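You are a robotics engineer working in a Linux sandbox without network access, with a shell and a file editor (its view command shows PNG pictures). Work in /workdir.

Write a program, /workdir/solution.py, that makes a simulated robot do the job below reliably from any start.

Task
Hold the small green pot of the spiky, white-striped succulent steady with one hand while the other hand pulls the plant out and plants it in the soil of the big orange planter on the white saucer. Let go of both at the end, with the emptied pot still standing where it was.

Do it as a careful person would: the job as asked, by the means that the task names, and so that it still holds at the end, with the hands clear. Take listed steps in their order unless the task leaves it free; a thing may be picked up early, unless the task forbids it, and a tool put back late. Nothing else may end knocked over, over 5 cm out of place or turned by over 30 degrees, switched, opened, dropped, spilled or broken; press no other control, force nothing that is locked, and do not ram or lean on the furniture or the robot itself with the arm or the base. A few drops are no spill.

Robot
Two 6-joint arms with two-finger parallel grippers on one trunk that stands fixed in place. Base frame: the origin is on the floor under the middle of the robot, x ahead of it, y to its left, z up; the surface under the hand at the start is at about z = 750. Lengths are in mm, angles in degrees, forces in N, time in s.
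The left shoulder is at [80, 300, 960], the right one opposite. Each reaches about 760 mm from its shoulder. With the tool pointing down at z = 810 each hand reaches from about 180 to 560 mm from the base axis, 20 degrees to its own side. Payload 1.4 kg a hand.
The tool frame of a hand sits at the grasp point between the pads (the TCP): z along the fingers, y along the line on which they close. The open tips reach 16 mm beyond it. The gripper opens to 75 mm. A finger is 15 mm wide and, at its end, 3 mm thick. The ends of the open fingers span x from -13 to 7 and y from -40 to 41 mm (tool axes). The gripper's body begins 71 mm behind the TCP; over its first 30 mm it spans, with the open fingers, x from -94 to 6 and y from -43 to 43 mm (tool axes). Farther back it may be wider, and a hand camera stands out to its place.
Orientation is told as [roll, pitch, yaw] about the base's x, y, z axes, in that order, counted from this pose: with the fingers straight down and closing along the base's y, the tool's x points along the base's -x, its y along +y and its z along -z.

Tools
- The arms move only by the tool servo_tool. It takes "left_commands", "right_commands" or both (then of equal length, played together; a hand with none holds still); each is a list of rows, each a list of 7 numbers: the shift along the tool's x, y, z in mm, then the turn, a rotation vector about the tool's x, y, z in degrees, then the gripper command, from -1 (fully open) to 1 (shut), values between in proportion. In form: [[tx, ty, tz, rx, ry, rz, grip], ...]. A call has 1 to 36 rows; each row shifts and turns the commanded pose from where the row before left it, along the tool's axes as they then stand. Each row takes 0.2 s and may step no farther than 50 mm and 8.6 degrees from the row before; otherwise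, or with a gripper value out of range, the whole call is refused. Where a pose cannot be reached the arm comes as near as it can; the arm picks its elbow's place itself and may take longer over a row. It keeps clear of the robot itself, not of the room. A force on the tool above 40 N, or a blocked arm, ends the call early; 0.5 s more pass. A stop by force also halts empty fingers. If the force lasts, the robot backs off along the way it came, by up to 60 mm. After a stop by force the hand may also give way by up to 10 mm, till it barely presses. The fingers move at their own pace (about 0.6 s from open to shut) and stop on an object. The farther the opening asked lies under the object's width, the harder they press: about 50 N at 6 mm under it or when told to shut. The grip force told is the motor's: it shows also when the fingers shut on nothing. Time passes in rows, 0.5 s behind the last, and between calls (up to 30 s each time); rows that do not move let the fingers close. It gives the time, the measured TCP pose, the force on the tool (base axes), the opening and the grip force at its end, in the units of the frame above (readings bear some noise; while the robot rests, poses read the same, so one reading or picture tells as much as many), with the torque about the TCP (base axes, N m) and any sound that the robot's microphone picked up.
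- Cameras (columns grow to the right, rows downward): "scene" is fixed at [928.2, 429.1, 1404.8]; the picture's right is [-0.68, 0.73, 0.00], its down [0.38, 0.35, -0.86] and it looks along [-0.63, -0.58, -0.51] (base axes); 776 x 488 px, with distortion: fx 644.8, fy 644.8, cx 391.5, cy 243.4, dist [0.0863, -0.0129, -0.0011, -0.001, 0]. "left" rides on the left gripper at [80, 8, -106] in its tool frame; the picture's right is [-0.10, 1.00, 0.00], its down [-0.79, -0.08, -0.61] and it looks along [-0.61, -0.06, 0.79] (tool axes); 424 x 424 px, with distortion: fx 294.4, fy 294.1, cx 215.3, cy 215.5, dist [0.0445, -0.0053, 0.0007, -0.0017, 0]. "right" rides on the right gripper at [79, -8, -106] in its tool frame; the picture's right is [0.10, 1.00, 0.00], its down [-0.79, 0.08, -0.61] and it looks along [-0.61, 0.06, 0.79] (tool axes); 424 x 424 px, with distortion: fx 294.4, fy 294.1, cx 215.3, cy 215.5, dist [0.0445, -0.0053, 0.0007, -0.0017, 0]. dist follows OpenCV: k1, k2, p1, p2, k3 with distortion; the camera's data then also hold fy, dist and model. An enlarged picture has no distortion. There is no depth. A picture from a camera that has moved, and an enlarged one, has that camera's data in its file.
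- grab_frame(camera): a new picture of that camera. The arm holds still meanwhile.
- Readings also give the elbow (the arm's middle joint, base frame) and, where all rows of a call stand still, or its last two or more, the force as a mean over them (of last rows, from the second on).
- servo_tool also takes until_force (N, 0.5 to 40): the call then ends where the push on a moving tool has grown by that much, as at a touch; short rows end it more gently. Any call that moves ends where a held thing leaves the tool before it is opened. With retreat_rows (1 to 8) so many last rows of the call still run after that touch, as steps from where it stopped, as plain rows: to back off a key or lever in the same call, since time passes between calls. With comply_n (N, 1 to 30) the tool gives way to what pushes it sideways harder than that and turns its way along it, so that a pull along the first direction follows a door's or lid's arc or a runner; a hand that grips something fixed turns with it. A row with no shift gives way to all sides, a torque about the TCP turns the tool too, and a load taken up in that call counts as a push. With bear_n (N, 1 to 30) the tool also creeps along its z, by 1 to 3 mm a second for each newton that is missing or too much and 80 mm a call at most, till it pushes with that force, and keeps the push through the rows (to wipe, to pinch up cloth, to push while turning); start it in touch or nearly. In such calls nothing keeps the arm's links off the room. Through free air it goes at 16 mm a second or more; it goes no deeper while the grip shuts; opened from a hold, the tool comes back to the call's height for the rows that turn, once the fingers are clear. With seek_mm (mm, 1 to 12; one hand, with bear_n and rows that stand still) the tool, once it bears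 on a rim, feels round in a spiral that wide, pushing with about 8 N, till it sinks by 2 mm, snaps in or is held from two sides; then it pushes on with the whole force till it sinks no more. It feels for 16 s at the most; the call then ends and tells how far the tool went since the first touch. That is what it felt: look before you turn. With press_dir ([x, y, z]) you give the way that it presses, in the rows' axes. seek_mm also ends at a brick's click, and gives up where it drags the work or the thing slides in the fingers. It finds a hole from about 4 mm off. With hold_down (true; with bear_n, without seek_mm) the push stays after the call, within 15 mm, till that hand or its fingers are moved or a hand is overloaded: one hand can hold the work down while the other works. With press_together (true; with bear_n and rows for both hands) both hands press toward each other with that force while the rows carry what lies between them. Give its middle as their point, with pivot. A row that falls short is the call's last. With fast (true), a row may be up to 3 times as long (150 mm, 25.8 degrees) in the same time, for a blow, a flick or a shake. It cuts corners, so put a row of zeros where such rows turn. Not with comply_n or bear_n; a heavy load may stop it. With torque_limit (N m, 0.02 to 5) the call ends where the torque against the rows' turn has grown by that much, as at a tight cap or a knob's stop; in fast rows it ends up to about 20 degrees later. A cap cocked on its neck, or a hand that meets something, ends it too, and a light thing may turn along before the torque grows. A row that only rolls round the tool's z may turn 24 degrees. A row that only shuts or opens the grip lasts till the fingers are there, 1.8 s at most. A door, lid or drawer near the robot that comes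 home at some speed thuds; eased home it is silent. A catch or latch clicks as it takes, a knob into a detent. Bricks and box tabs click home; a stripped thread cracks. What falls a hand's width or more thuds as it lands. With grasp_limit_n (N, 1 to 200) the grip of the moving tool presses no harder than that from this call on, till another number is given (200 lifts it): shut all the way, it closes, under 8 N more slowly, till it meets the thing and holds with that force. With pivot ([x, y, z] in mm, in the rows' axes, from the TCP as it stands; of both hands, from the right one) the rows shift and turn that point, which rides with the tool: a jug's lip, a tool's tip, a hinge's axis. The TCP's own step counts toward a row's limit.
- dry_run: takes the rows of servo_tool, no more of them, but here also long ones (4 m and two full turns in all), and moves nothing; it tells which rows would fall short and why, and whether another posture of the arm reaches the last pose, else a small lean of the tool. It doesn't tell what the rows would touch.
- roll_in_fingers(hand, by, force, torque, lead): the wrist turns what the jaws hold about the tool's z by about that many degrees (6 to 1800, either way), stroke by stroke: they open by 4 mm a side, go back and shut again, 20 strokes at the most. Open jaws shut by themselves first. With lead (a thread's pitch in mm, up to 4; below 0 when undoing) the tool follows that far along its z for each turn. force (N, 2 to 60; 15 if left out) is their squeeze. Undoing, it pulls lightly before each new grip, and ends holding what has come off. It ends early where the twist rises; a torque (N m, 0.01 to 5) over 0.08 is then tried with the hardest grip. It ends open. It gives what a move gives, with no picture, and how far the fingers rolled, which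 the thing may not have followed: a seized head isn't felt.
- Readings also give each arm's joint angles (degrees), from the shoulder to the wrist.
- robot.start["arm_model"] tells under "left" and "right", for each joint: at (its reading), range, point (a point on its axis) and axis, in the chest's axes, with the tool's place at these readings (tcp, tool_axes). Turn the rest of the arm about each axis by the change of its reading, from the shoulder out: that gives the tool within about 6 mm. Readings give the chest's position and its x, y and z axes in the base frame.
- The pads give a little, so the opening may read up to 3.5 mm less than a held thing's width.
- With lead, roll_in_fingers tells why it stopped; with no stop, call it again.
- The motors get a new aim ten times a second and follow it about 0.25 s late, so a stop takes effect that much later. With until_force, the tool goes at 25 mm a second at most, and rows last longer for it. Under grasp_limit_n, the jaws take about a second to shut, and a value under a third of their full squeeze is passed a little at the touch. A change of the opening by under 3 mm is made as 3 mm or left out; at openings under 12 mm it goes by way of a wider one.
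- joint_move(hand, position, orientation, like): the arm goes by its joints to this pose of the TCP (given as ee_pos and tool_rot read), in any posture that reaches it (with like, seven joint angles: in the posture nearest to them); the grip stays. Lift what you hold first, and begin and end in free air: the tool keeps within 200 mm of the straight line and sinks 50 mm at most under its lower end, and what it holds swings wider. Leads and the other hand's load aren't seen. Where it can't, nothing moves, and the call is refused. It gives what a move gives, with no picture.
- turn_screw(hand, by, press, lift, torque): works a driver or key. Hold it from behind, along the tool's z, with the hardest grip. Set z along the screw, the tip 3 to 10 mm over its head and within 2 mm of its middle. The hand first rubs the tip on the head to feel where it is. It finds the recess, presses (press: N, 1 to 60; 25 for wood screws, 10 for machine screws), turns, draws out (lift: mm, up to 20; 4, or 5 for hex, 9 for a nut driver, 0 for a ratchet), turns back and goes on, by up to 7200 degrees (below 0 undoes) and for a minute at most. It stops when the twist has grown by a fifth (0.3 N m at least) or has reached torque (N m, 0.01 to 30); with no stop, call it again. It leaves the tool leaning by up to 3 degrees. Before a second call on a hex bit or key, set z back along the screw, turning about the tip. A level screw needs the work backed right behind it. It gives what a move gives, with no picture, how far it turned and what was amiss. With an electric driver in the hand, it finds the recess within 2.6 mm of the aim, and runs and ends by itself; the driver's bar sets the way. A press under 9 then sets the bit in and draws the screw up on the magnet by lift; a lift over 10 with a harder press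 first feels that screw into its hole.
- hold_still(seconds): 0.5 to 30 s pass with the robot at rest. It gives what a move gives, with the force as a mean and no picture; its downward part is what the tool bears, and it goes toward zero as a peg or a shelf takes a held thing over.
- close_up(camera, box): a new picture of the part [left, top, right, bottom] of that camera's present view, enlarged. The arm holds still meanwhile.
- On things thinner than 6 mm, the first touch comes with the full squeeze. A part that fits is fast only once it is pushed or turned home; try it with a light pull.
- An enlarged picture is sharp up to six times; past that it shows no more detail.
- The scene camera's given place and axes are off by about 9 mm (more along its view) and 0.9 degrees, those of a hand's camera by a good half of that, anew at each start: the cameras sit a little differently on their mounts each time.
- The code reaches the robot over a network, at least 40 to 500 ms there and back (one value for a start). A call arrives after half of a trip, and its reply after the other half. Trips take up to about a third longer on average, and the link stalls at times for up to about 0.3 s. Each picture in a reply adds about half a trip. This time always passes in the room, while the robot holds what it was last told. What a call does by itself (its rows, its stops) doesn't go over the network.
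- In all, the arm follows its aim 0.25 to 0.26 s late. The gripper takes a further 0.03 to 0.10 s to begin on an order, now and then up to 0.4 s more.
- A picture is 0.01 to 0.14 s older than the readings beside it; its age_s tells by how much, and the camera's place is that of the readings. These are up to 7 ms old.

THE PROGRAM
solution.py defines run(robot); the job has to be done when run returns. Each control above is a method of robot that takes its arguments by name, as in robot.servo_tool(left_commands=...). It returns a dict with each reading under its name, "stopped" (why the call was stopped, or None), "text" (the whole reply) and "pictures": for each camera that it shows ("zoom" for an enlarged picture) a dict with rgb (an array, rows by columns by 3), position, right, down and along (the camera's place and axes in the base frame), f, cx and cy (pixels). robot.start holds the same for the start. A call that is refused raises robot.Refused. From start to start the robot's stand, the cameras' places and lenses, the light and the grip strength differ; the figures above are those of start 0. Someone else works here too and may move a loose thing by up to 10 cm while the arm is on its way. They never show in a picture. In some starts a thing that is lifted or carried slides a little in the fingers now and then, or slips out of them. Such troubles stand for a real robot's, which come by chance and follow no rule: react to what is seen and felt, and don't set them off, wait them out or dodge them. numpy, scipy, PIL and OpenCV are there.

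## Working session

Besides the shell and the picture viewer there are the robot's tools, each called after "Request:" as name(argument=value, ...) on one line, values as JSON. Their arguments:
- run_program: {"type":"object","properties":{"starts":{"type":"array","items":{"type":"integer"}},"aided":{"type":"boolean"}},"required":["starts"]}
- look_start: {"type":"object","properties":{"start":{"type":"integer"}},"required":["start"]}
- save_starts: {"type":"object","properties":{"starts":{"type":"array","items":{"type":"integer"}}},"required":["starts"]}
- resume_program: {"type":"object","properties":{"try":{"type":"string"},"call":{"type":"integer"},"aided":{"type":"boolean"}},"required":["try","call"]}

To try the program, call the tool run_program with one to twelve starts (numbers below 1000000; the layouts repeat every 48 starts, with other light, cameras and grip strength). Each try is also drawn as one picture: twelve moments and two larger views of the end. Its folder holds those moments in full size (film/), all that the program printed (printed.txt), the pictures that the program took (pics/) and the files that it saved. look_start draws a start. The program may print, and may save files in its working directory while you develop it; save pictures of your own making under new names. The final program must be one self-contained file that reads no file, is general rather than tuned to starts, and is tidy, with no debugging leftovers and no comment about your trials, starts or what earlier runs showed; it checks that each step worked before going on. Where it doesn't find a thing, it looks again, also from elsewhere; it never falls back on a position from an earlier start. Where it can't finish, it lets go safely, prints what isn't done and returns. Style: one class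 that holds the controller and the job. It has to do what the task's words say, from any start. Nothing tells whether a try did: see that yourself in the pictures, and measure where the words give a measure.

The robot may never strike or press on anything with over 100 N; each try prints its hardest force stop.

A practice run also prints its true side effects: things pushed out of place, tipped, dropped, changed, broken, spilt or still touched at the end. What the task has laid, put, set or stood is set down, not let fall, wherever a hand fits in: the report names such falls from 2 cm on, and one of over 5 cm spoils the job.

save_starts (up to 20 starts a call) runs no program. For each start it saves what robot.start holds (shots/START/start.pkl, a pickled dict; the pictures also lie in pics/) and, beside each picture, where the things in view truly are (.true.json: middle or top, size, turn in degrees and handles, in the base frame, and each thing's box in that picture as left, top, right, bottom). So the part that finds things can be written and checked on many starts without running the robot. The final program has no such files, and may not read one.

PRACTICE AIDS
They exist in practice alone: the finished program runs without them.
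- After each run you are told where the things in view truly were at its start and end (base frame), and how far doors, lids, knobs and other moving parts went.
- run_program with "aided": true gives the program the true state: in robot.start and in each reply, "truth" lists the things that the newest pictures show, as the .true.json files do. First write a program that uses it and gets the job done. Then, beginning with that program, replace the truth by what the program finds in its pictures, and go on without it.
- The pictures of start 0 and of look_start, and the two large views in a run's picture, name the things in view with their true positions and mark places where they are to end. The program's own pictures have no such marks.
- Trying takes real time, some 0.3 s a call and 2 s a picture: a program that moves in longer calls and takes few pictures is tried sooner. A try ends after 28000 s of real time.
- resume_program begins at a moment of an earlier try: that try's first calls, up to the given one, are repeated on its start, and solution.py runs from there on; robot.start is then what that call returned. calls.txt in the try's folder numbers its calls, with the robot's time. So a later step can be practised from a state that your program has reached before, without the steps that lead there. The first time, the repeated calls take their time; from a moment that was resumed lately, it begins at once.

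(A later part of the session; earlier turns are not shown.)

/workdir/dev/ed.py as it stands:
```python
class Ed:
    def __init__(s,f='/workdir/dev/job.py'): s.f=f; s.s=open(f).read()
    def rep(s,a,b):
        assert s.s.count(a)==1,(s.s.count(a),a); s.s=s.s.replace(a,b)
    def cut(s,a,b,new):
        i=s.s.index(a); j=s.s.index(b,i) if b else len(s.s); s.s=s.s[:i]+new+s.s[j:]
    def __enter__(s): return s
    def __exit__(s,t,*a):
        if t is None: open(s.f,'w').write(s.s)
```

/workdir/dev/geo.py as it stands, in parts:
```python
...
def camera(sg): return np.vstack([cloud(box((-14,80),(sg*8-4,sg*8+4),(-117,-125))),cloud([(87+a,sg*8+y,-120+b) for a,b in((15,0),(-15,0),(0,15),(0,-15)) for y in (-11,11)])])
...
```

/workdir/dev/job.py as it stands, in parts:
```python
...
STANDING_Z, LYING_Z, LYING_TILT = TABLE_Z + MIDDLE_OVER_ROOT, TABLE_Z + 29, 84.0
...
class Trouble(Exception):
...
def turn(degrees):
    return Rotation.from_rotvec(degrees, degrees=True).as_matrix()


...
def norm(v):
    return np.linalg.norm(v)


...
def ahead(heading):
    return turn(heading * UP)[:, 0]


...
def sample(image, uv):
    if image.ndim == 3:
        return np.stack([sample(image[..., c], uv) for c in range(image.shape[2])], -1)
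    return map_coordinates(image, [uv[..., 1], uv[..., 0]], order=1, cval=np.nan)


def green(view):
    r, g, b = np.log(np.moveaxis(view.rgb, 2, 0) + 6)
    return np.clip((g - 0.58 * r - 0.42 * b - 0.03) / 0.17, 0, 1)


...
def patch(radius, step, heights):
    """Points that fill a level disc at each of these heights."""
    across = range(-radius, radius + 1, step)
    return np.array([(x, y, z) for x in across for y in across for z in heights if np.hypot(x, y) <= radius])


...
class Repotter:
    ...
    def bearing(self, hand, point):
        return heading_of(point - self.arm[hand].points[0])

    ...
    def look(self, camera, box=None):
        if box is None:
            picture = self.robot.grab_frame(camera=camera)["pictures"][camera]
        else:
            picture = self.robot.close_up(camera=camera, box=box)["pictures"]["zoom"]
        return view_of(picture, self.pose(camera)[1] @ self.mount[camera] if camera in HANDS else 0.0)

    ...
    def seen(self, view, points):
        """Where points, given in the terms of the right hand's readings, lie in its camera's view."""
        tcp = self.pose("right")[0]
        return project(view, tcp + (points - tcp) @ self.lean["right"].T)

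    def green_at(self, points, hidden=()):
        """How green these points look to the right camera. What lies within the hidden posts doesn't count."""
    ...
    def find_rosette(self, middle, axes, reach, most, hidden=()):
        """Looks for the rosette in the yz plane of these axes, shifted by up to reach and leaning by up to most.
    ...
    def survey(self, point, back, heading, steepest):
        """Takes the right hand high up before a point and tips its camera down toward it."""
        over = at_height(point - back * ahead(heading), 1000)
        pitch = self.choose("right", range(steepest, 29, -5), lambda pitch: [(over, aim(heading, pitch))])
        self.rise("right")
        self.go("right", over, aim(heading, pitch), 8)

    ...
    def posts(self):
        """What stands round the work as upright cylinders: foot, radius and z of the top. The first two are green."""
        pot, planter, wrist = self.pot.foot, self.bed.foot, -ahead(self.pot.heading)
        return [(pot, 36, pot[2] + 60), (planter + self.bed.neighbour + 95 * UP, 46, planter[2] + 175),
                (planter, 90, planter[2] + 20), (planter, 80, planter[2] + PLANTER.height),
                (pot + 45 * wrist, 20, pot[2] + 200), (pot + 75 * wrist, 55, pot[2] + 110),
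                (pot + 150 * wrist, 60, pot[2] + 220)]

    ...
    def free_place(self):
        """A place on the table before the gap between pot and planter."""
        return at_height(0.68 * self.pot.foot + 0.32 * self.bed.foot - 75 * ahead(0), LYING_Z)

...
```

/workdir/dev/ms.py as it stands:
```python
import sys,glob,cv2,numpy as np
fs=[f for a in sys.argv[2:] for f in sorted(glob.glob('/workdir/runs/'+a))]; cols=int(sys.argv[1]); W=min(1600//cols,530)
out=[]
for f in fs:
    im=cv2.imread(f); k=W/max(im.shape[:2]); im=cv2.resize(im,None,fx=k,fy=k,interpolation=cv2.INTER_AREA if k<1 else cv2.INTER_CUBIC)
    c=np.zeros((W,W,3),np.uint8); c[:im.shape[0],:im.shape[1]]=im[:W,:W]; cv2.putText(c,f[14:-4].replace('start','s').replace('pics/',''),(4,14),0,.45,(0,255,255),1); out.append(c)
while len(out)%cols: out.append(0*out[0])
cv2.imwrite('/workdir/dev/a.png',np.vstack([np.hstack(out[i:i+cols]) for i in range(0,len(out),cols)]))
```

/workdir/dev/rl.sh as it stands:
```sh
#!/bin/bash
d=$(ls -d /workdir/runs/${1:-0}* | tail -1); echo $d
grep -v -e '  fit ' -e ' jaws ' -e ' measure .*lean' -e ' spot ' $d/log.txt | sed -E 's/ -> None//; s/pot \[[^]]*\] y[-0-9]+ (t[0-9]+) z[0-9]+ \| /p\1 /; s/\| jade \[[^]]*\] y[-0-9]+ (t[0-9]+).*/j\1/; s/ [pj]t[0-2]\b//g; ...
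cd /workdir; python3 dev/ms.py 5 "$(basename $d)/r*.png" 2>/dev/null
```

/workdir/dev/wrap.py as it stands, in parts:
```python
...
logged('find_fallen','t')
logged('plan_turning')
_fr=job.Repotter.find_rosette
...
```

```bash
cd /workdir; python3 - <<'E'
import sys; sys.path.insert(0,'dev')
from ed import Ed
with Ed() as e:
    e.rep('''def ring(half''','''def soil(view):
    return np.clip(1 - view.rgb.max(2) / 160 - green(view), 0, 1)


def ring(half''')
    e.rep('''    def green_at(self, points, hidden=()):
        """How green these points look to the right camera. What lies within the hidden posts doesn't count."""
        view = self.look("right")
        colour = green(view)
''','''    def tint(self, colour, points, hidden=()):
        """How much of a colour the right camera sees at these points. It is blind within the hidden posts."""
        view = self.look("right")
        image = colour(view)
''')
    e.rep("cv2.fillConvexPoly(colour,","cv2.fillConvexPoly(image,")
    e.rep("np.nan_to_num(sample(colour, self.seen(view, points)))","np.nan_to_num(sample(image, self.seen(view, points)))")
    e.s=e.s.replace("self.green_at(","self.tint(green, ")
    e.cut("        level, hidden = turn([0, 90, 0])","""        raise Trouble("the fallen plant wasn't found")""",'''        for shift in ((0, 0, 0), (120, 0, 0), (0, -130, 0), (0, 110, 0), (200, -40, 0), (120, -250, 0)):
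            place = self.free_place() + shift
            with suppress(Trouble):
                self.survey(place, 70, self.bearing("right", place), 85)
                match, place, _ = self.find_rosette(place, turn([0, 90, 0]), 200, 180, self.posts()[:2])
                if match > 0.2:
                    return self.size_up(place)
''')
    e.rep('''    def over(self''','''    def size_up(self, place):
        """Two views agree on the place of the leaves only at their true height. A lying root ball shows dark."""
        points, middles = place + patch(90, 3, [0, STANDING_Z - LYING_Z]).reshape(-1, 2, 3), []
        for back, steepest in ((150, 50), (65, 85)):
            self.survey(place, back, self.bearing("right", place), steepest)
            weights = self.tint(green, points, self.posts()[:2])[..., None] + 1e-6
            middles.append((weights * points).sum(0) / weights.sum(0))
        if_lying, if_standing = np.linalg.norm(middles[0] - middles[1], axis=1)
        if min(if_lying, if_standing) > 25 or weights.sum() < 100:
            raise Trouble("what shows green there isn't the plant")
        if if_standing < if_lying:
            return middles[1][1], None
        middle, headings = middles[1][0], range(0, 360, 5)
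        balls = np.array([middle - 60 * ahead(heading) + patch(19, 3, [0]) for heading in headings])
        return middle, headings[self.tint(soil, balls, self.posts()).mean(1).argmax()]

    def over(self''')
    e.rep("self.find_rosette(middle, axes, 20, 12)","self.find_rosette(middle, axes, 20, 24, () if heading is None else self.posts()[:2])")
E
sed -i "s/^logged('plan_turning')/logged('plan_turning',after=None); logged('size_up','t')/" dev/wrap.py; grep -n 'def find_fallen' -A16 dev/job.py; grep -n ' regroup' runs/047*/log.txt | head -1 | cut -c1-30
```

```text
755:    def find_fallen(self):
756-        """Looks for the plant on the table from one place after another.
757-
758-        Gives the middle of its rosette and the heading in which it lies, which is None if it stands.
759-        """
760-        for shift in ((0, 0, 0), (120, 0, 0), (0, -130, 0), (0, 110, 0), (200, -40, 0), (120, -250, 0)):
761-            place = self.free_place() + shift
762-            with suppress(Trouble):
763-                self.survey(place, 70, self.bearing("right", place), 85)
764-                match, place, _ = self.find_rosette(place, turn([0, 90, 0]), 200, 180, self.posts()[:2])
765-                if match > 0.2:
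766-                    return self.size_up(place)
767-        raise Trouble("the fallen plant wasn't found")
768-
769-    def size_up(self, place):
770-        """Two views agree on the place of the leaves only at their true height. A lying root ball shows dark."""
771-        points, middles = place + patch(90, 3, [0, STANDING_Z - LYING_Z]).reshape(-1, 2, 3), []
3:[94 #75] regroup -> None 74.
```

Request:
resume_program(try="044_start28", call=61, aided=true)

```text
start 28: the program ran to its end; ended at 159 s after 63 calls; force stops 0; side effects: none; picture: runs/048_start28/film.png
truly, at the start (base frame, mm): zebra haworthia nursery pot middle [510.0, 100.0, 779.0], turned -90.0 degrees; zebra haworthia middle [510.0, 98.0, 806.0], turned -90.0 degrees; terracotta-coloured planter middle [515.0, -149.0, 815.0], turned -90.0 degrees; jade crassula middle [472.0, -101.0, 841.0], turned -90.0 degrees; white saucer middle [510.0, -150.0, 761.0], turned -90.0 degrees; metal scoop middle [695.0, 300.0, 771.0], turned 82.0 degrees; dusty empty nursery pot middle [734.0, -408.0, 773.0], turned -82.0 degrees; spoon middle [772.0, 300.0, 759.0], turned -84.0 degrees; green echeveria middle [805.0, -181.0, 801.0], turned -89.0 degrees; watering jug middle [735.0, 585.0, 822.0], turned 110.0 degrees; green echeveria nursery pot middle [809.0, -179.0, 779.0], turned -89.0 degrees; potting mix tub middle [775.0, 85.0, 785.0], turned -90.0 degrees
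truly, at the end (base frame, mm): zebra haworthia nursery pot middle [514.0, 96.0, 779.0], turned -90.0 degrees; zebra haworthia middle [483.0, 36.0, 776.0], turned -171.0 degrees; jade crassula middle [472.0, -101.0, 841.0], turned -90.0 degrees; terracotta-coloured planter middle [515.0, -149.0, 815.0], turned -90.0 degrees; metal scoop middle [695.0, 300.0, 771.0], turned 82.0 degrees; white saucer middle [510.0, -150.0, 761.0], turned -90.0 degrees; spoon middle [772.0, 300.0, 759.0], turned -84.0 degrees; potting mix tub middle [775.0, 85.0, 785.0], turned -90.0 degrees; watering jug middle [735.0, 585.0, 822.0], turned 110.0 degrees; plant mister trigger middle [865.0, 361.0, 930.0], turned to -0.0 degrees (shut 0.0, open 20.0)
truly, parts that move: plant mister trigger turns from 0 (shut) to 20 (open) degrees: -0 at the start, -0 to -0 on the way, -0 at the end
{'folder': '042_start28', 'topple': 10, 'face': 10, 'tip': 60, 'up': -15, 'shift': (40, -10, 0), 'full': True}
Trying again: the fallen plant is where the right hand can't take it.
Trying again: the fallen plant is where the right hand can't take it.
Trying again: the right hand doesn't see the small green pot.
TROUBLE the right hand doesn't see the small green pot
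```

```bash
cd /workdir; bash dev/rl.sh; python3 dev/ps.py '048*'
```

```text
/workdir/runs/048_start28
[94 #75] regroup 74.50 plant [483 36 776] y-171 t84 z739
[104 #83] rosette 5 0.67 [0. 28. 66.] -114
[112 #90] size_up -> ([507.4 40.3 779. ] 210) plant [483 36 776] y-171 t84 z739
[112 #90] find_fallen -> ([507.4 40.3 779. ] 210) plant [483 36 776] y-171 t84 z739
[112 #90] plan_turning RAISED Trouble("the fallen plant is where the right hand can't take it") plant [483 36 776] y-171 t84 z739
[112 #90] pick_up RAISED Trouble("the fallen plant is where the right hand can't take it") plant [483 36 776] y-171 t84 z739
[114 #92] regroup 74.50 plant [483 36 776] y-171 t84 z739
[125 #100] rosette 10 0.67 [0. 28. 67.] -114
[133 #107] size_up -> ([507.3 40.8 779. ] 205) plant [483 36 776] y-171 t84 z739
[133 #107] find_fallen -> ([507.3 40.8 779. ] 205) plant [483 36 776] y-171 t84 z739
[133 #107] plan_turning RAISED Trouble("the fallen plant is where the right hand can't take it") plant [483 36 776] y-171 t84 z739
[133 #107] pick_up RAISED Trouble("the fallen plant is where the right hand can't take it") plant [483 36 776] y-171 t84 z739
[135 #109] regroup 74.50 plant [483 36 776] y-171 t84 z739
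[139 #113] measure RAISED Trouble("the right hand doesn't see the small green pot") plant [483 36 776] y-171 t84 z739
[144 #115] regroup 74.50 plant [483 36 776] y-171 t84 z739
[147 #119] measure RAISED Trouble("the right hand doesn't see the small green pot") plant [483 36 776] y-171 t84 z739
[152 #121] regroup 74.50 plant [483 36 776] y-171 t84 z739
[159 #124] release_pot 74.50 plant [483 36 776] y-171 t84 z739
[159 #124] end plant [483 36 776] y-171 t84 z739
```

```bash
cd /workdir; cat dev/job.py | sed -n 1,480p
```

```text
"""Repots the striped succulent: the left hand steadies its pot, the right one plants it in the orange planter.

Lengths are in mm and angles in degrees. The arms' readings are off by more than the job allows, so each hand
measures what it is about to touch with its own camera, in the posture in which it will touch it.
"""
from contextlib import suppress
from itertools import product
from types import SimpleNamespace

import cv2
import numpy as np
from scipy.ndimage import map_coordinates
from scipy.optimize import least_squares
from scipy.signal import find_peaks
from scipy.spatial import ConvexHull
from scipy.spatial.transform import Rotation

UP = np.array([0.0, 0.0, 1.0])
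FLAT = np.array([1.0, 1.0, 0.0])
FINGERS_DOWN = np.diag([-1.0, 1.0, -1.0])
HANDS = ("left", "right")
OPEN = 75.0
TABLE_Z = 750.0
TRAVEL_Z = 1055.0

# The hand on the pot lies camera-up, which keeps its fingers and body under the other hand.
HOLD_PITCH, HOLD_HEIGHT, HOLD_BACK, HOLD_FORCE = 44.0, 39.0, 20.0, 15.0
PRESS = 12.0
# The other hand reaches a little past and under the rosette's middle, which puts that amid the fingers' faces.
GRIP_HEADING, GRIP_PAST, GRIP_UNDER, GRIP_FORCE = 40.0, 5.0, 5.0, 35.0
GRIP_PITCHES = (25, 22, 19, 16)
MIDDLE_OVER_POT, MIDDLE_OVER_ROOT, MIDDLE_OVER_NECK = 88.0, 85.0, 33.0
STANDING_Z, LYING_Z, LYING_TILT = TABLE_Z + MIDDLE_OVER_ROOT, TABLE_Z + 29, 84.0
SOIL_UNDER_RIM, PLANT_DEPTH, TWIST = 35.0, 52.0, 15.0

# Points on the fingers, body, wrist and camera of the open hand, in tool axes.
HAND = np.array([(x, side * y, z) for xs, y, z in (
    ((-5, 7), 41, 16), ((-30, 7), 45, -12), ((-94, -45, 7), 62, -60), ((-94, 7), 44, -92),
    ((-75, -15), 30, -150), ((-75, -15), 30, -200), ((45, 100), 18, -115)) for x in xs for side in (-1, 0, 1)])


class Trouble(Exception):
    pass


def turn(degrees):
    return Rotation.from_rotvec(degrees, degrees=True).as_matrix()


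def turn_of(matrix):
    return Rotation.from_matrix(matrix).as_rotvec(degrees=True)


def norm(v):
    return np.linalg.norm(v)


def unit(v):
    return v / norm(v)


def wrap(angle, period=360):
    return (angle + period / 2) % period - period / 2


def ahead(heading):
    return turn(heading * UP)[:, 0]


def heading_of(v):
    return np.degrees(np.arctan2(v[1], v[0]))


def at_height(point, z):
    return np.array([point[0], point[1], z])


def aim(heading, pitch):
    """Tool axes that point along a heading, pitched below the horizontal, with the camera underneath."""
    return turn(heading * UP) @ turn([0, pitch - 90, 0]) @ FINGERS_DOWN


LEFT_READY = np.array([430.0, 300.0, 930.0]), aim(80, 100)


def lean_of(axes):
    """The shortest turn from the vertical to the z of these axes."""
    pivot = np.cross(UP, axes[:, 2])
    return turn(pivot / max(norm(pivot), 1e-9) * np.degrees(np.arctan2(norm(pivot), axes[2, 2])))


def arm_of(start, hand):
    model, chest = start["arm_model"][hand], np.array(start["chest position"])
    used = [i for i, axis in enumerate(model["axis"]) if np.any(axis)]
    rest, limits, points, pivots = (np.array(model[key])[used] for key in ("at", "range", "point", "axis"))
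    return SimpleNamespace(rest=rest, limits=limits, points=points + chest, pivots=pivots,
                           tcp=np.array(model["tcp"]) + chest, tool=np.array(model["tool_axes"]).T)


def nearest(arm, at, axes, spare):
    """The nearest pose that leaves every joint some angle to spare and the elbow bent, and how far off it is."""
    def reached(angles):
        p, r = arm.tcp, arm.tool
        for point, matrix in zip(arm.points[::-1], turn(arm.pivots * (angles - arm.rest)[:, None])[::-1]):
            p, r = point + matrix @ (p - point), matrix @ r
        return p, r

    def miss(angles):
        p, r = reached(angles)
        return np.r_[p - at, turn_of(r @ axes.T)]

    low, high = arm.limits[:, 0] + spare, arm.limits[:, 1] - spare
    low[2] = 15 + 4 * spare
    best = least_squares(miss, arm.rest, bounds=(low, high), max_nfev=40)
    return reached(best.x), norm(best.fun)


def view_of(picture, shift=0.0):
    f = picture["f"]
    axes = np.array([picture[key] for key in ("right", "down", "along")]).T
    return SimpleNamespace(
        rgb=cv2.GaussianBlur(picture["rgb"].astype(np.float32), (0, 0), 0.8),
        size=np.array(picture["rgb"].shape[1::-1]),
        eye=np.array(picture["position"], float) + shift,
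        axes=Rotation.from_matrix(axes).as_matrix(),
        lens=np.array([[f, 0, picture["cx"]], [0, picture.get("fy", f), picture["cy"]], [0, 0, 1]]),
        dist=np.array(picture.get("dist", np.zeros(5)), float))


def project(view, points):
    q = (points - view.eye) @ view.axes
    depth = np.maximum(q[..., 2], 1.0)
    x, y = q[..., 0] / depth, q[..., 1] / depth
    k1, k2, p1, p2, k3 = view.dist
    r2 = np.minimum(x * x + y * y, 4.0)
    gain = 1 + r2 * (k1 + r2 * (k2 + r2 * k3))
    bent = np.stack([x * gain + 2 * p1 * x * y + p2 * (r2 + 2 * x * x),
                     y * gain + 2 * p2 * x * y + p1 * (r2 + 2 * y * y)], -1)
    return bent * view.lens.diagonal()[:2] + view.lens[:2, 2]


def ray(view, uv):
    x, y = cv2.undistortPoints(np.array(uv, float).reshape(1, 1, 2), view.lens, view.dist).ravel()
    return unit(view.axes @ [x, y, 1])


def pixels_per_mm(view, point):
    return view.lens[0, 0] / max((point - view.eye) @ view.axes[:, 2], 30.0)


def shows(view, point):
    uv = project(view, point)
    return np.all((uv > 0) & (uv < view.size))


def box_round(view, point, half):
    k = min(half * pixels_per_mm(view, point), view.size.min() / 2)
    middle = np.clip(project(view, point), k, view.size - k)
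    return [int(v) for v in (*(middle - k), *(middle + k))]


def sample(image, uv):
    if image.ndim == 3:
        return np.stack([sample(image[..., c], uv) for c in range(image.shape[2])], -1)
    return map_coordinates(image, [uv[..., 1], uv[..., 0]], order=1, cval=np.nan)


def green(view):
    r, g, b = np.log(np.moveaxis(view.rgb, 2, 0) + 6)
    return np.clip((g - 0.58 * r - 0.42 * b - 0.03) / 0.17, 0, 1)


def orange(view):
    r, g, _ = np.moveaxis(view.rgb, 2, 0)
    return np.clip(((r - g) / (r + g + 12) - 0.2) / 0.15, 0, 1)


def soil(view):
    return np.clip(1 - view.rgb.max(2) / 160 - green(view), 0, 1)


def ring(half, radius, z, n):
    """A square with rounded corners, which is a circle where the radius is half its width."""
    angle = np.radians(90 * (np.arange(4)[:, None] + (np.arange(n) + 0.5) / n)).ravel()
    corner = np.repeat([[1, 1], [-1, 1], [-1, -1], [1, -1]], n, axis=0) * (half - radius)
    return np.c_[corner + radius * np.c_[np.cos(angle), np.sin(angle)], np.full(4 * n, z)]


def patch(radius, step, heights):
    """Points that fill a level disc at each of these heights."""
    across = range(-radius, radius + 1, step)
    return np.array([(x, y, z) for x in across for y in across for z in heights if np.hypot(x, y) <= radius])


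def vessel(top, foot, height, rounding, **traits):
    """The traits: a name, a colour, the z of the foot, the width of the lip, the share of the outline that must
    match, and the sine of the lowest angle from which the far rim shows behind what grows inside."""
    n = 4 if rounding < 1 else 9
    corners = np.vstack([ring(top, rounding * top, height, n), ring(foot, rounding * foot, 0, n)])
    return SimpleNamespace(corners=corners, top=top, height=height, grain=height / 40,
                           yaws=(0, 30, -30) if rounding < 1 else (0,), **traits)


POT = vessel(25.3, 20.5, 58.0, 0.26, name="the small green pot", colour=green, z=TABLE_Z, lip=0.0, share=0.5,
             far_rim=0.3)
PLANTER = vessel(77.5, 48.0, 121.0, 1.0, name="the orange planter", colour=orange, z=TABLE_Z + 4, lip=3.0,
                 share=0.3, far_rim=0.0)


def outline(view, shape, foot, axes):
    """Points of the vessel where its colour ends in the picture, and the picture's outward directions there."""
    corners, n = shape.corners, len(shape.corners) // 2
    uv = project(view, foot + corners @ axes.T)
    eye = axes.T @ (view.eye - foot)
    hull = ConvexHull(uv, qhull_options="QJ").vertices
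    edges = {frozenset(edge): (*edge, uv.mean(0), 0.0) for edge in zip(hull, np.roll(hull, -1))}
    for i in range(n):
        j, sight = (i + 1) % n, unit(eye - corners[i])
        facing = unit(np.cross(corners[j] - corners[i], corners[i] - corners[i + n])) @ sight
        if facing > 0.2:
            edges.setdefault(frozenset((i, j)), (i, j, uv[i + n], shape.lip))
        elif sight[2] < shape.far_rim:
            edges.pop(frozenset((i, j)), None)
    points, normals = [], []
    for a, b, inside, inset in edges.values():
        normal = unit((uv[b] - uv[a])[::-1] * [1, -1])
        count = max(1, round(norm(corners[b] - corners[a]) / shape.grain))
        along = corners[a] + np.outer((np.arange(count) + 0.5) / count, corners[b] - corners[a])
        points.append(along * (1 - FLAT * inset / shape.top))
        normals.append(np.tile(normal * np.sign(normal @ (uv[a] - inside)), (count, 1)))
    return np.vstack(points), np.vstack(normals)


def search(view, colour, shape, foot, axes, reach, depth=0.0):
    """Slides the outline over the picture round a guess, set back by depth. Gives the best contrast and its foot."""
    half = axes[:, 2] * shape.height / 2
    sight = foot + half - view.eye
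    middle = view.eye + sight + unit(sight) * depth
    k, centre = pixels_per_mm(view, middle), project(view, middle)
    points, normals = outline(view, shape, middle - half, axes)
    uv = project(view, middle - half + points @ axes.T) - centre
    r, slide = int(np.abs(uv).max() + 3 * shape.grain * k) + 2, int(reach * k)
    if r > 2 * view.size.max():
        return 0.0, foot
    stencil = np.zeros((2 * r + 1, 2 * r + 1), np.float32)
    for out in (-2.1, -1.4, -0.7, 0.7, 1.4, 2.1):
        at = np.round(uv + out * shape.grain * k * normals + r).astype(int)
        np.add.at(stencil, (at[:, 1], at[:, 0]), -np.sign(out) / (3 * len(uv)))
    part = cv2.getRectSubPix(colour, (2 * (r + slide) + 1,) * 2, tuple(map(float, centre)))
    _, score, _, corner = cv2.minMaxLoc(cv2.matchTemplate(part, stencil, cv2.TM_CCORR))
    return score, view.eye + ray(view, centre + corner - slide) * (norm(sight) + depth) - half


def guesses(view, shape, foot, axes, reach):
    """Where the outline sits best in the picture at each of five distances, best first."""
    colour = shape.colour(view)
    found = [search(view, colour, shape, foot, axes, reach, depth) for depth in np.linspace(-0.7, 0.7, 5) * reach]
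    return [foot for _, foot in sorted(found, key=lambda f: -f[0])]


def fit(view, shape, foot, axes, give, slack=100.0):
    """Draws the outline onto the picture's edges. Gives the share of it that matches, and the pose.

    give tells by how many degrees the vessel may be expected to turn about x, y and z, slack how far to shift.
    """
    colour, first_foot, first_axes = shape.colour(view), foot, axes
    for span in (3.5, 3, 2, 1.5, 1, 1):
        points, normals = outline(view, shape, foot, axes)
        uv = project(view, foot + points @ axes.T)
        k = pixels_per_mm(view, foot + UP * shape.height / 2) * shape.grain
        wide = max(3, round(1.5 * k))
        steps = np.arange(-int(2 * span * k) - wide - 1, int(2 * span * k) + wide + 2) / 2
        track = uv[:, None] + steps[:, None] * normals[:, None]
        tint, rgb = sample(colour, track), np.nan_to_num(sample(view.rgb, track))
        total = np.cumsum(np.pad(np.nan_to_num(tint), ((0, 0), (1, 0))), 1)
        i = np.arange(wide, len(steps) - wide)
        drop = (total[:, i] - total[:, i - wide] - total[:, i + wide + 1] + total[:, i + 1]) / wide
        sharp = np.linalg.norm(rgb[:, i + 2] - rgb[:, i - 2], axis=2)
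        j = (drop * np.sqrt(sharp) * (1 - 0.3 * (steps[i] / (span * k)) ** 2)).argmax(1)
        strength = drop[np.arange(len(j)), j]
        visible = np.isfinite(tint).all(1)
        good = visible & (strength > 0.15) & (j > 0) & (j < len(i) - 1)
        if good.sum() < 20:
            return 0.0, foot, axes
        edge = uv + steps[i][j][:, None] * normals

        def moved(x):
            turned = turn(x[3:]) @ axes
            return foot + x[:3] + (axes - turned)[:, 2] * shape.height / 2, turned

        def misses(at, turned):
            return ((project(view, at + points @ turned.T) - edge) * normals).sum(1) / k

        def cost(x):
            at, turned = moved(x)
            e = misses(at, turned)[good] / (0.25 * span)
            return np.r_[np.sign(e) * np.sqrt(np.log1p(e * e) * strength[good]),
                         turn_of(turned @ first_axes.T) / give, (at - first_foot) / slack]

        foot, axes = moved(least_squares(cost, np.zeros(6), method="lm", max_nfev=100).x)
    matched = good & (np.abs(misses(foot, axes)) < max(0.45, 0.8 / k))
    return matched.sum() / max(visible.sum(), 0.6 * len(visible)), foot, axes


def on_table(view, shape, foot):
    """The place on the table where the vessel is seen in the same direction."""
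    sight = foot + UP * shape.height / 2 - view.eye
    return foot + sight * (shape.z - foot[2]) / sight[2]


def scan(view, shape):
    """The likeliest places of the vessel on the table, best first."""
    colour, found = shape.colour(view), []
    for x in range(350, 751, 100):
        for y in range(-400, 401, 100):
            tile = np.array([x, y, shape.z])
            if shows(view, tile + UP * shape.height / 2):
                for yaw in shape.yaws:
                    score, foot = search(view, colour, shape, tile, turn(yaw * UP), 60)
                    found.append((score, on_table(view, shape, foot), yaw))
    places = []
    for score, foot, yaw in sorted(found, key=lambda f: -f[0]):
        if all(norm(np.cross(unit(foot - view.eye), other - foot)) > shape.top for other, _ in places):
            places.append((foot, yaw))
    return places[:4]


def rosette(angle):
    """The fan of leaves as seen from the side, one mm to a pixel, round its middle."""
    u, v = np.mgrid[-45:46, -45:46]
    cos, sin, _ = ahead(angle)
    up, side = cos * u + sin * v + MIDDLE_OVER_NECK, np.abs(cos * v - sin * u)
    inside = (up > 0) & (side < np.where(up > 7, 2.5 + 0.8 * up, 3.3))
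    return np.float32(inside * np.clip((54 - np.hypot(up, side)) / 22, 0, 0.9))


def lying(heading):
    """The axes of the plant on its side, with its leaves toward a heading."""
    return turn(heading * UP) @ turn([0, LYING_TILT, 0])


class Repotter:
    def __init__(self, robot):
        self.robot = robot
        self.now = dict(robot.start)
        self.arm = {hand: arm_of(robot.start, hand) for hand in HANDS}
        self.command = {hand: self.pose(hand) for hand in HANDS}
        self.opening = {hand: OPEN for hand in HANDS}
        self.mount = {hand: np.zeros(3) for hand in HANDS}
        self.lean = {hand: np.eye(3) for hand in HANDS}
        self.pot = self.bed = self.held = None

    # Moving

    def pose(self, hand):
        tilt = Rotation.from_euler("xyz", self.now[hand + "_tool_rot"], degrees=True).as_matrix()
        return np.array(self.now[hand + "_ee_pos"]), tilt @ FINGERS_DOWN

    def width(self, hand):
        return self.now[hand + "_gripper_width"]

    def bearing(self, hand, point):
        return heading_of(point - self.arm[hand].points[0])

    def play(self, hand, steps, **options):
        rows = [[*map(float, step), float(1 - 2 * self.opening[hand] / OPEN)] for step in steps]
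        for i in range(0, len(rows), 36):
            self.now.update(self.robot.servo_tool(**{hand + "_commands": rows[i:i + 36]}, **options))
            if self.now["stopped"]:
                self.command[hand] = self.pose(hand)
                raise Trouble(f"the {hand} hand {self.now['stopped'].split(';')[0]}")

    def follow(self, hand, poses, pace=25.0):
        """Leads the commanded pose through these poses on straight lines."""
        at, axes = self.command[hand]
        steps = []
        for goal, goal_axes in poses:
            (goal, goal_axes), lack = nearest(self.arm[hand], goal, goal_axes, 1.0)
            if lack > 15:
                raise Trouble(f"the {hand} hand can't reach far enough")
            swing = turn_of(axes.T @ goal_axes)
            count = int(max(norm(goal - at) / pace, norm(swing) / 6)) + 1
            for _ in range(count):
                steps.append(np.r_[axes.T @ (goal - at), swing] / count)
                axes = axes @ turn(swing / count)
            at = goal
        self.command[hand] = (at, axes)
        self.play(hand, steps)

    def miss(self, hand, at):
        """What the hand lacks of a place. A little along the arm is let pass: it costs the elbow a wide swing."""
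        miss, outward = at - self.pose(hand)[0], ahead(self.bearing(hand, at))
        return miss - outward * np.clip(miss @ outward, -2, 2)

    def corrected(self, hand, at, axes):
        """The command that makes up for most of what the soft arm still misses of a pose."""
        swing = turn(0.6 * turn_of(axes @ self.pose(hand)[1].T))
        return self.command[hand][0] + 0.75 * self.miss(hand, at), swing @ self.command[hand][1]

    def go(self, hand, at, upright_axes, within=3.0, pace=20.0):
        """Brings the hand to a pose in free air and corrects it till the readings agree."""
        axes = self.lean[hand] @ upright_axes
        self.follow(hand, [(at, axes)], pace)
        for _ in range(8):
            if norm(self.miss(hand, at)) < within and norm(turn_of(axes @ self.pose(hand)[1].T)) < 1 + within / 4:
                return
            better = self.corrected(hand, at, axes)
            if norm(better[0] - at) > 25:
                break
            self.follow(hand, [better], 10)
        if norm(self.miss(hand, at)) > within + 7:
            raise Trouble(f"the {hand} hand is held back")

    def relax(self, hand):
        """Commands the pose that the hand has, so that the arm won't spring when the fingers move."""
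        self.follow(hand, [self.pose(hand)], 5)

    def jaws(self, hand, opening, force=200):
        self.opening[hand] = opening
        self.play(hand, [np.zeros(6)], grasp_limit_n=force)
        return self.width(hand)

    def reaches(self, hand, poses):
        return all(nearest(self.arm[hand], at, self.lean[hand] @ axes, 4.0)[1] < 0.5 for at, axes in poses)

    def choose(self, hand, options, poses_of):
        """The first of the options whose poses are all within reach."""
        for option in options:
            if self.reaches(hand, poses_of(option)):
                return option
        raise Trouble(f"the {hand} hand has no posture for the work")

    def rise(self, hand):
        at, axes = self.command[hand]
        self.follow(hand, [(at_height(at, max(at[2], 1000)), axes)], 15)

    # Looking

    def look(self, camera, box=None):
        if box is None:
            picture = self.robot.grab_frame(camera=camera)["pictures"][camera]
        else:
            picture = self.robot.close_up(camera=camera, box=box)["pictures"]["zoom"]
        return view_of(picture, self.pose(camera)[1] @ self.mount[camera] if camera in HANDS else 0.0)

    def find_fingers(self, hand):
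        """Learns how the camera sits on the hand from where it sees the fingertips at two openings."""
        views, tips = [], []
        at, axes = self.pose(hand)
        for opening in (26, OPEN):
            half = self.jaws(hand, opening) / 2 + 1
            views.append(self.look(hand, [85, 70, 345, 330]))
            tips += [[6, -half, 16], [6, half, 16]]
        tips = at + np.array(sorted(tips, key=lambda tip: tip[1])) @ axes.T
        change = np.log(views[0].rgb + 10) - np.log(views[1].rgb + 10)
        change -= np.median(change, axis=(0, 1))
        change = np.linalg.norm(change, axis=2) + 2 * np.abs(change[..., 0] - change[..., 2])
        mask = cv2.morphologyEx(np.uint8(change > 0.2), cv2.MORPH_OPEN, np.ones((3, 3)))
        _, labels, stats, _ = cv2.connectedComponentsWithStats(mask)
        mask = (labels > 0) & (stats[labels, cv2.CC_STAT_AREA] > 1500)
        skyline = np.where(mask.any(0), mask.argmax(0), len(mask))
        seen = []
        for u in find_peaks(-skyline, prominence=25, distance=40)[0]:
            near = np.arange(max(u - 12, 0), min(u + 13, len(skyline)))
            seen.append([np.average(near, weights=np.maximum(skyline[u] + 4 - skyline[near], 0)), skyline[u]])
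        if len(seen) == 4:
            best = least_squares(lambda shift: (project(views[1], tips - axes @ shift) - seen).ravel(), np.zeros(3))
            if np.abs(best.fun).max() < 3 and norm(best.x) < 20:
                self.mount[hand] = best.x
                return
        raise Trouble(f"the {hand} camera doesn't see the fingertips")

    def spot(self, camera, shape):
        """Looks for a vessel anywhere on the table. Gives its foot and yaw, or None."""
        wide = self.look(camera)
        for foot, yaw in scan(wide, shape):
            if shows(wide, foot + UP * shape.height / 2):
                view = self.look(camera, box_round(wide, foot + UP * shape.height / 2, 1.6 * shape.top + 30))
                foot = guesses(view, shape, foot, turn(yaw * UP), 40)[0]
                share, foot, axes = fit(view, shape, foot, turn(yaw * UP), np.array([1, 1, 15]))
```

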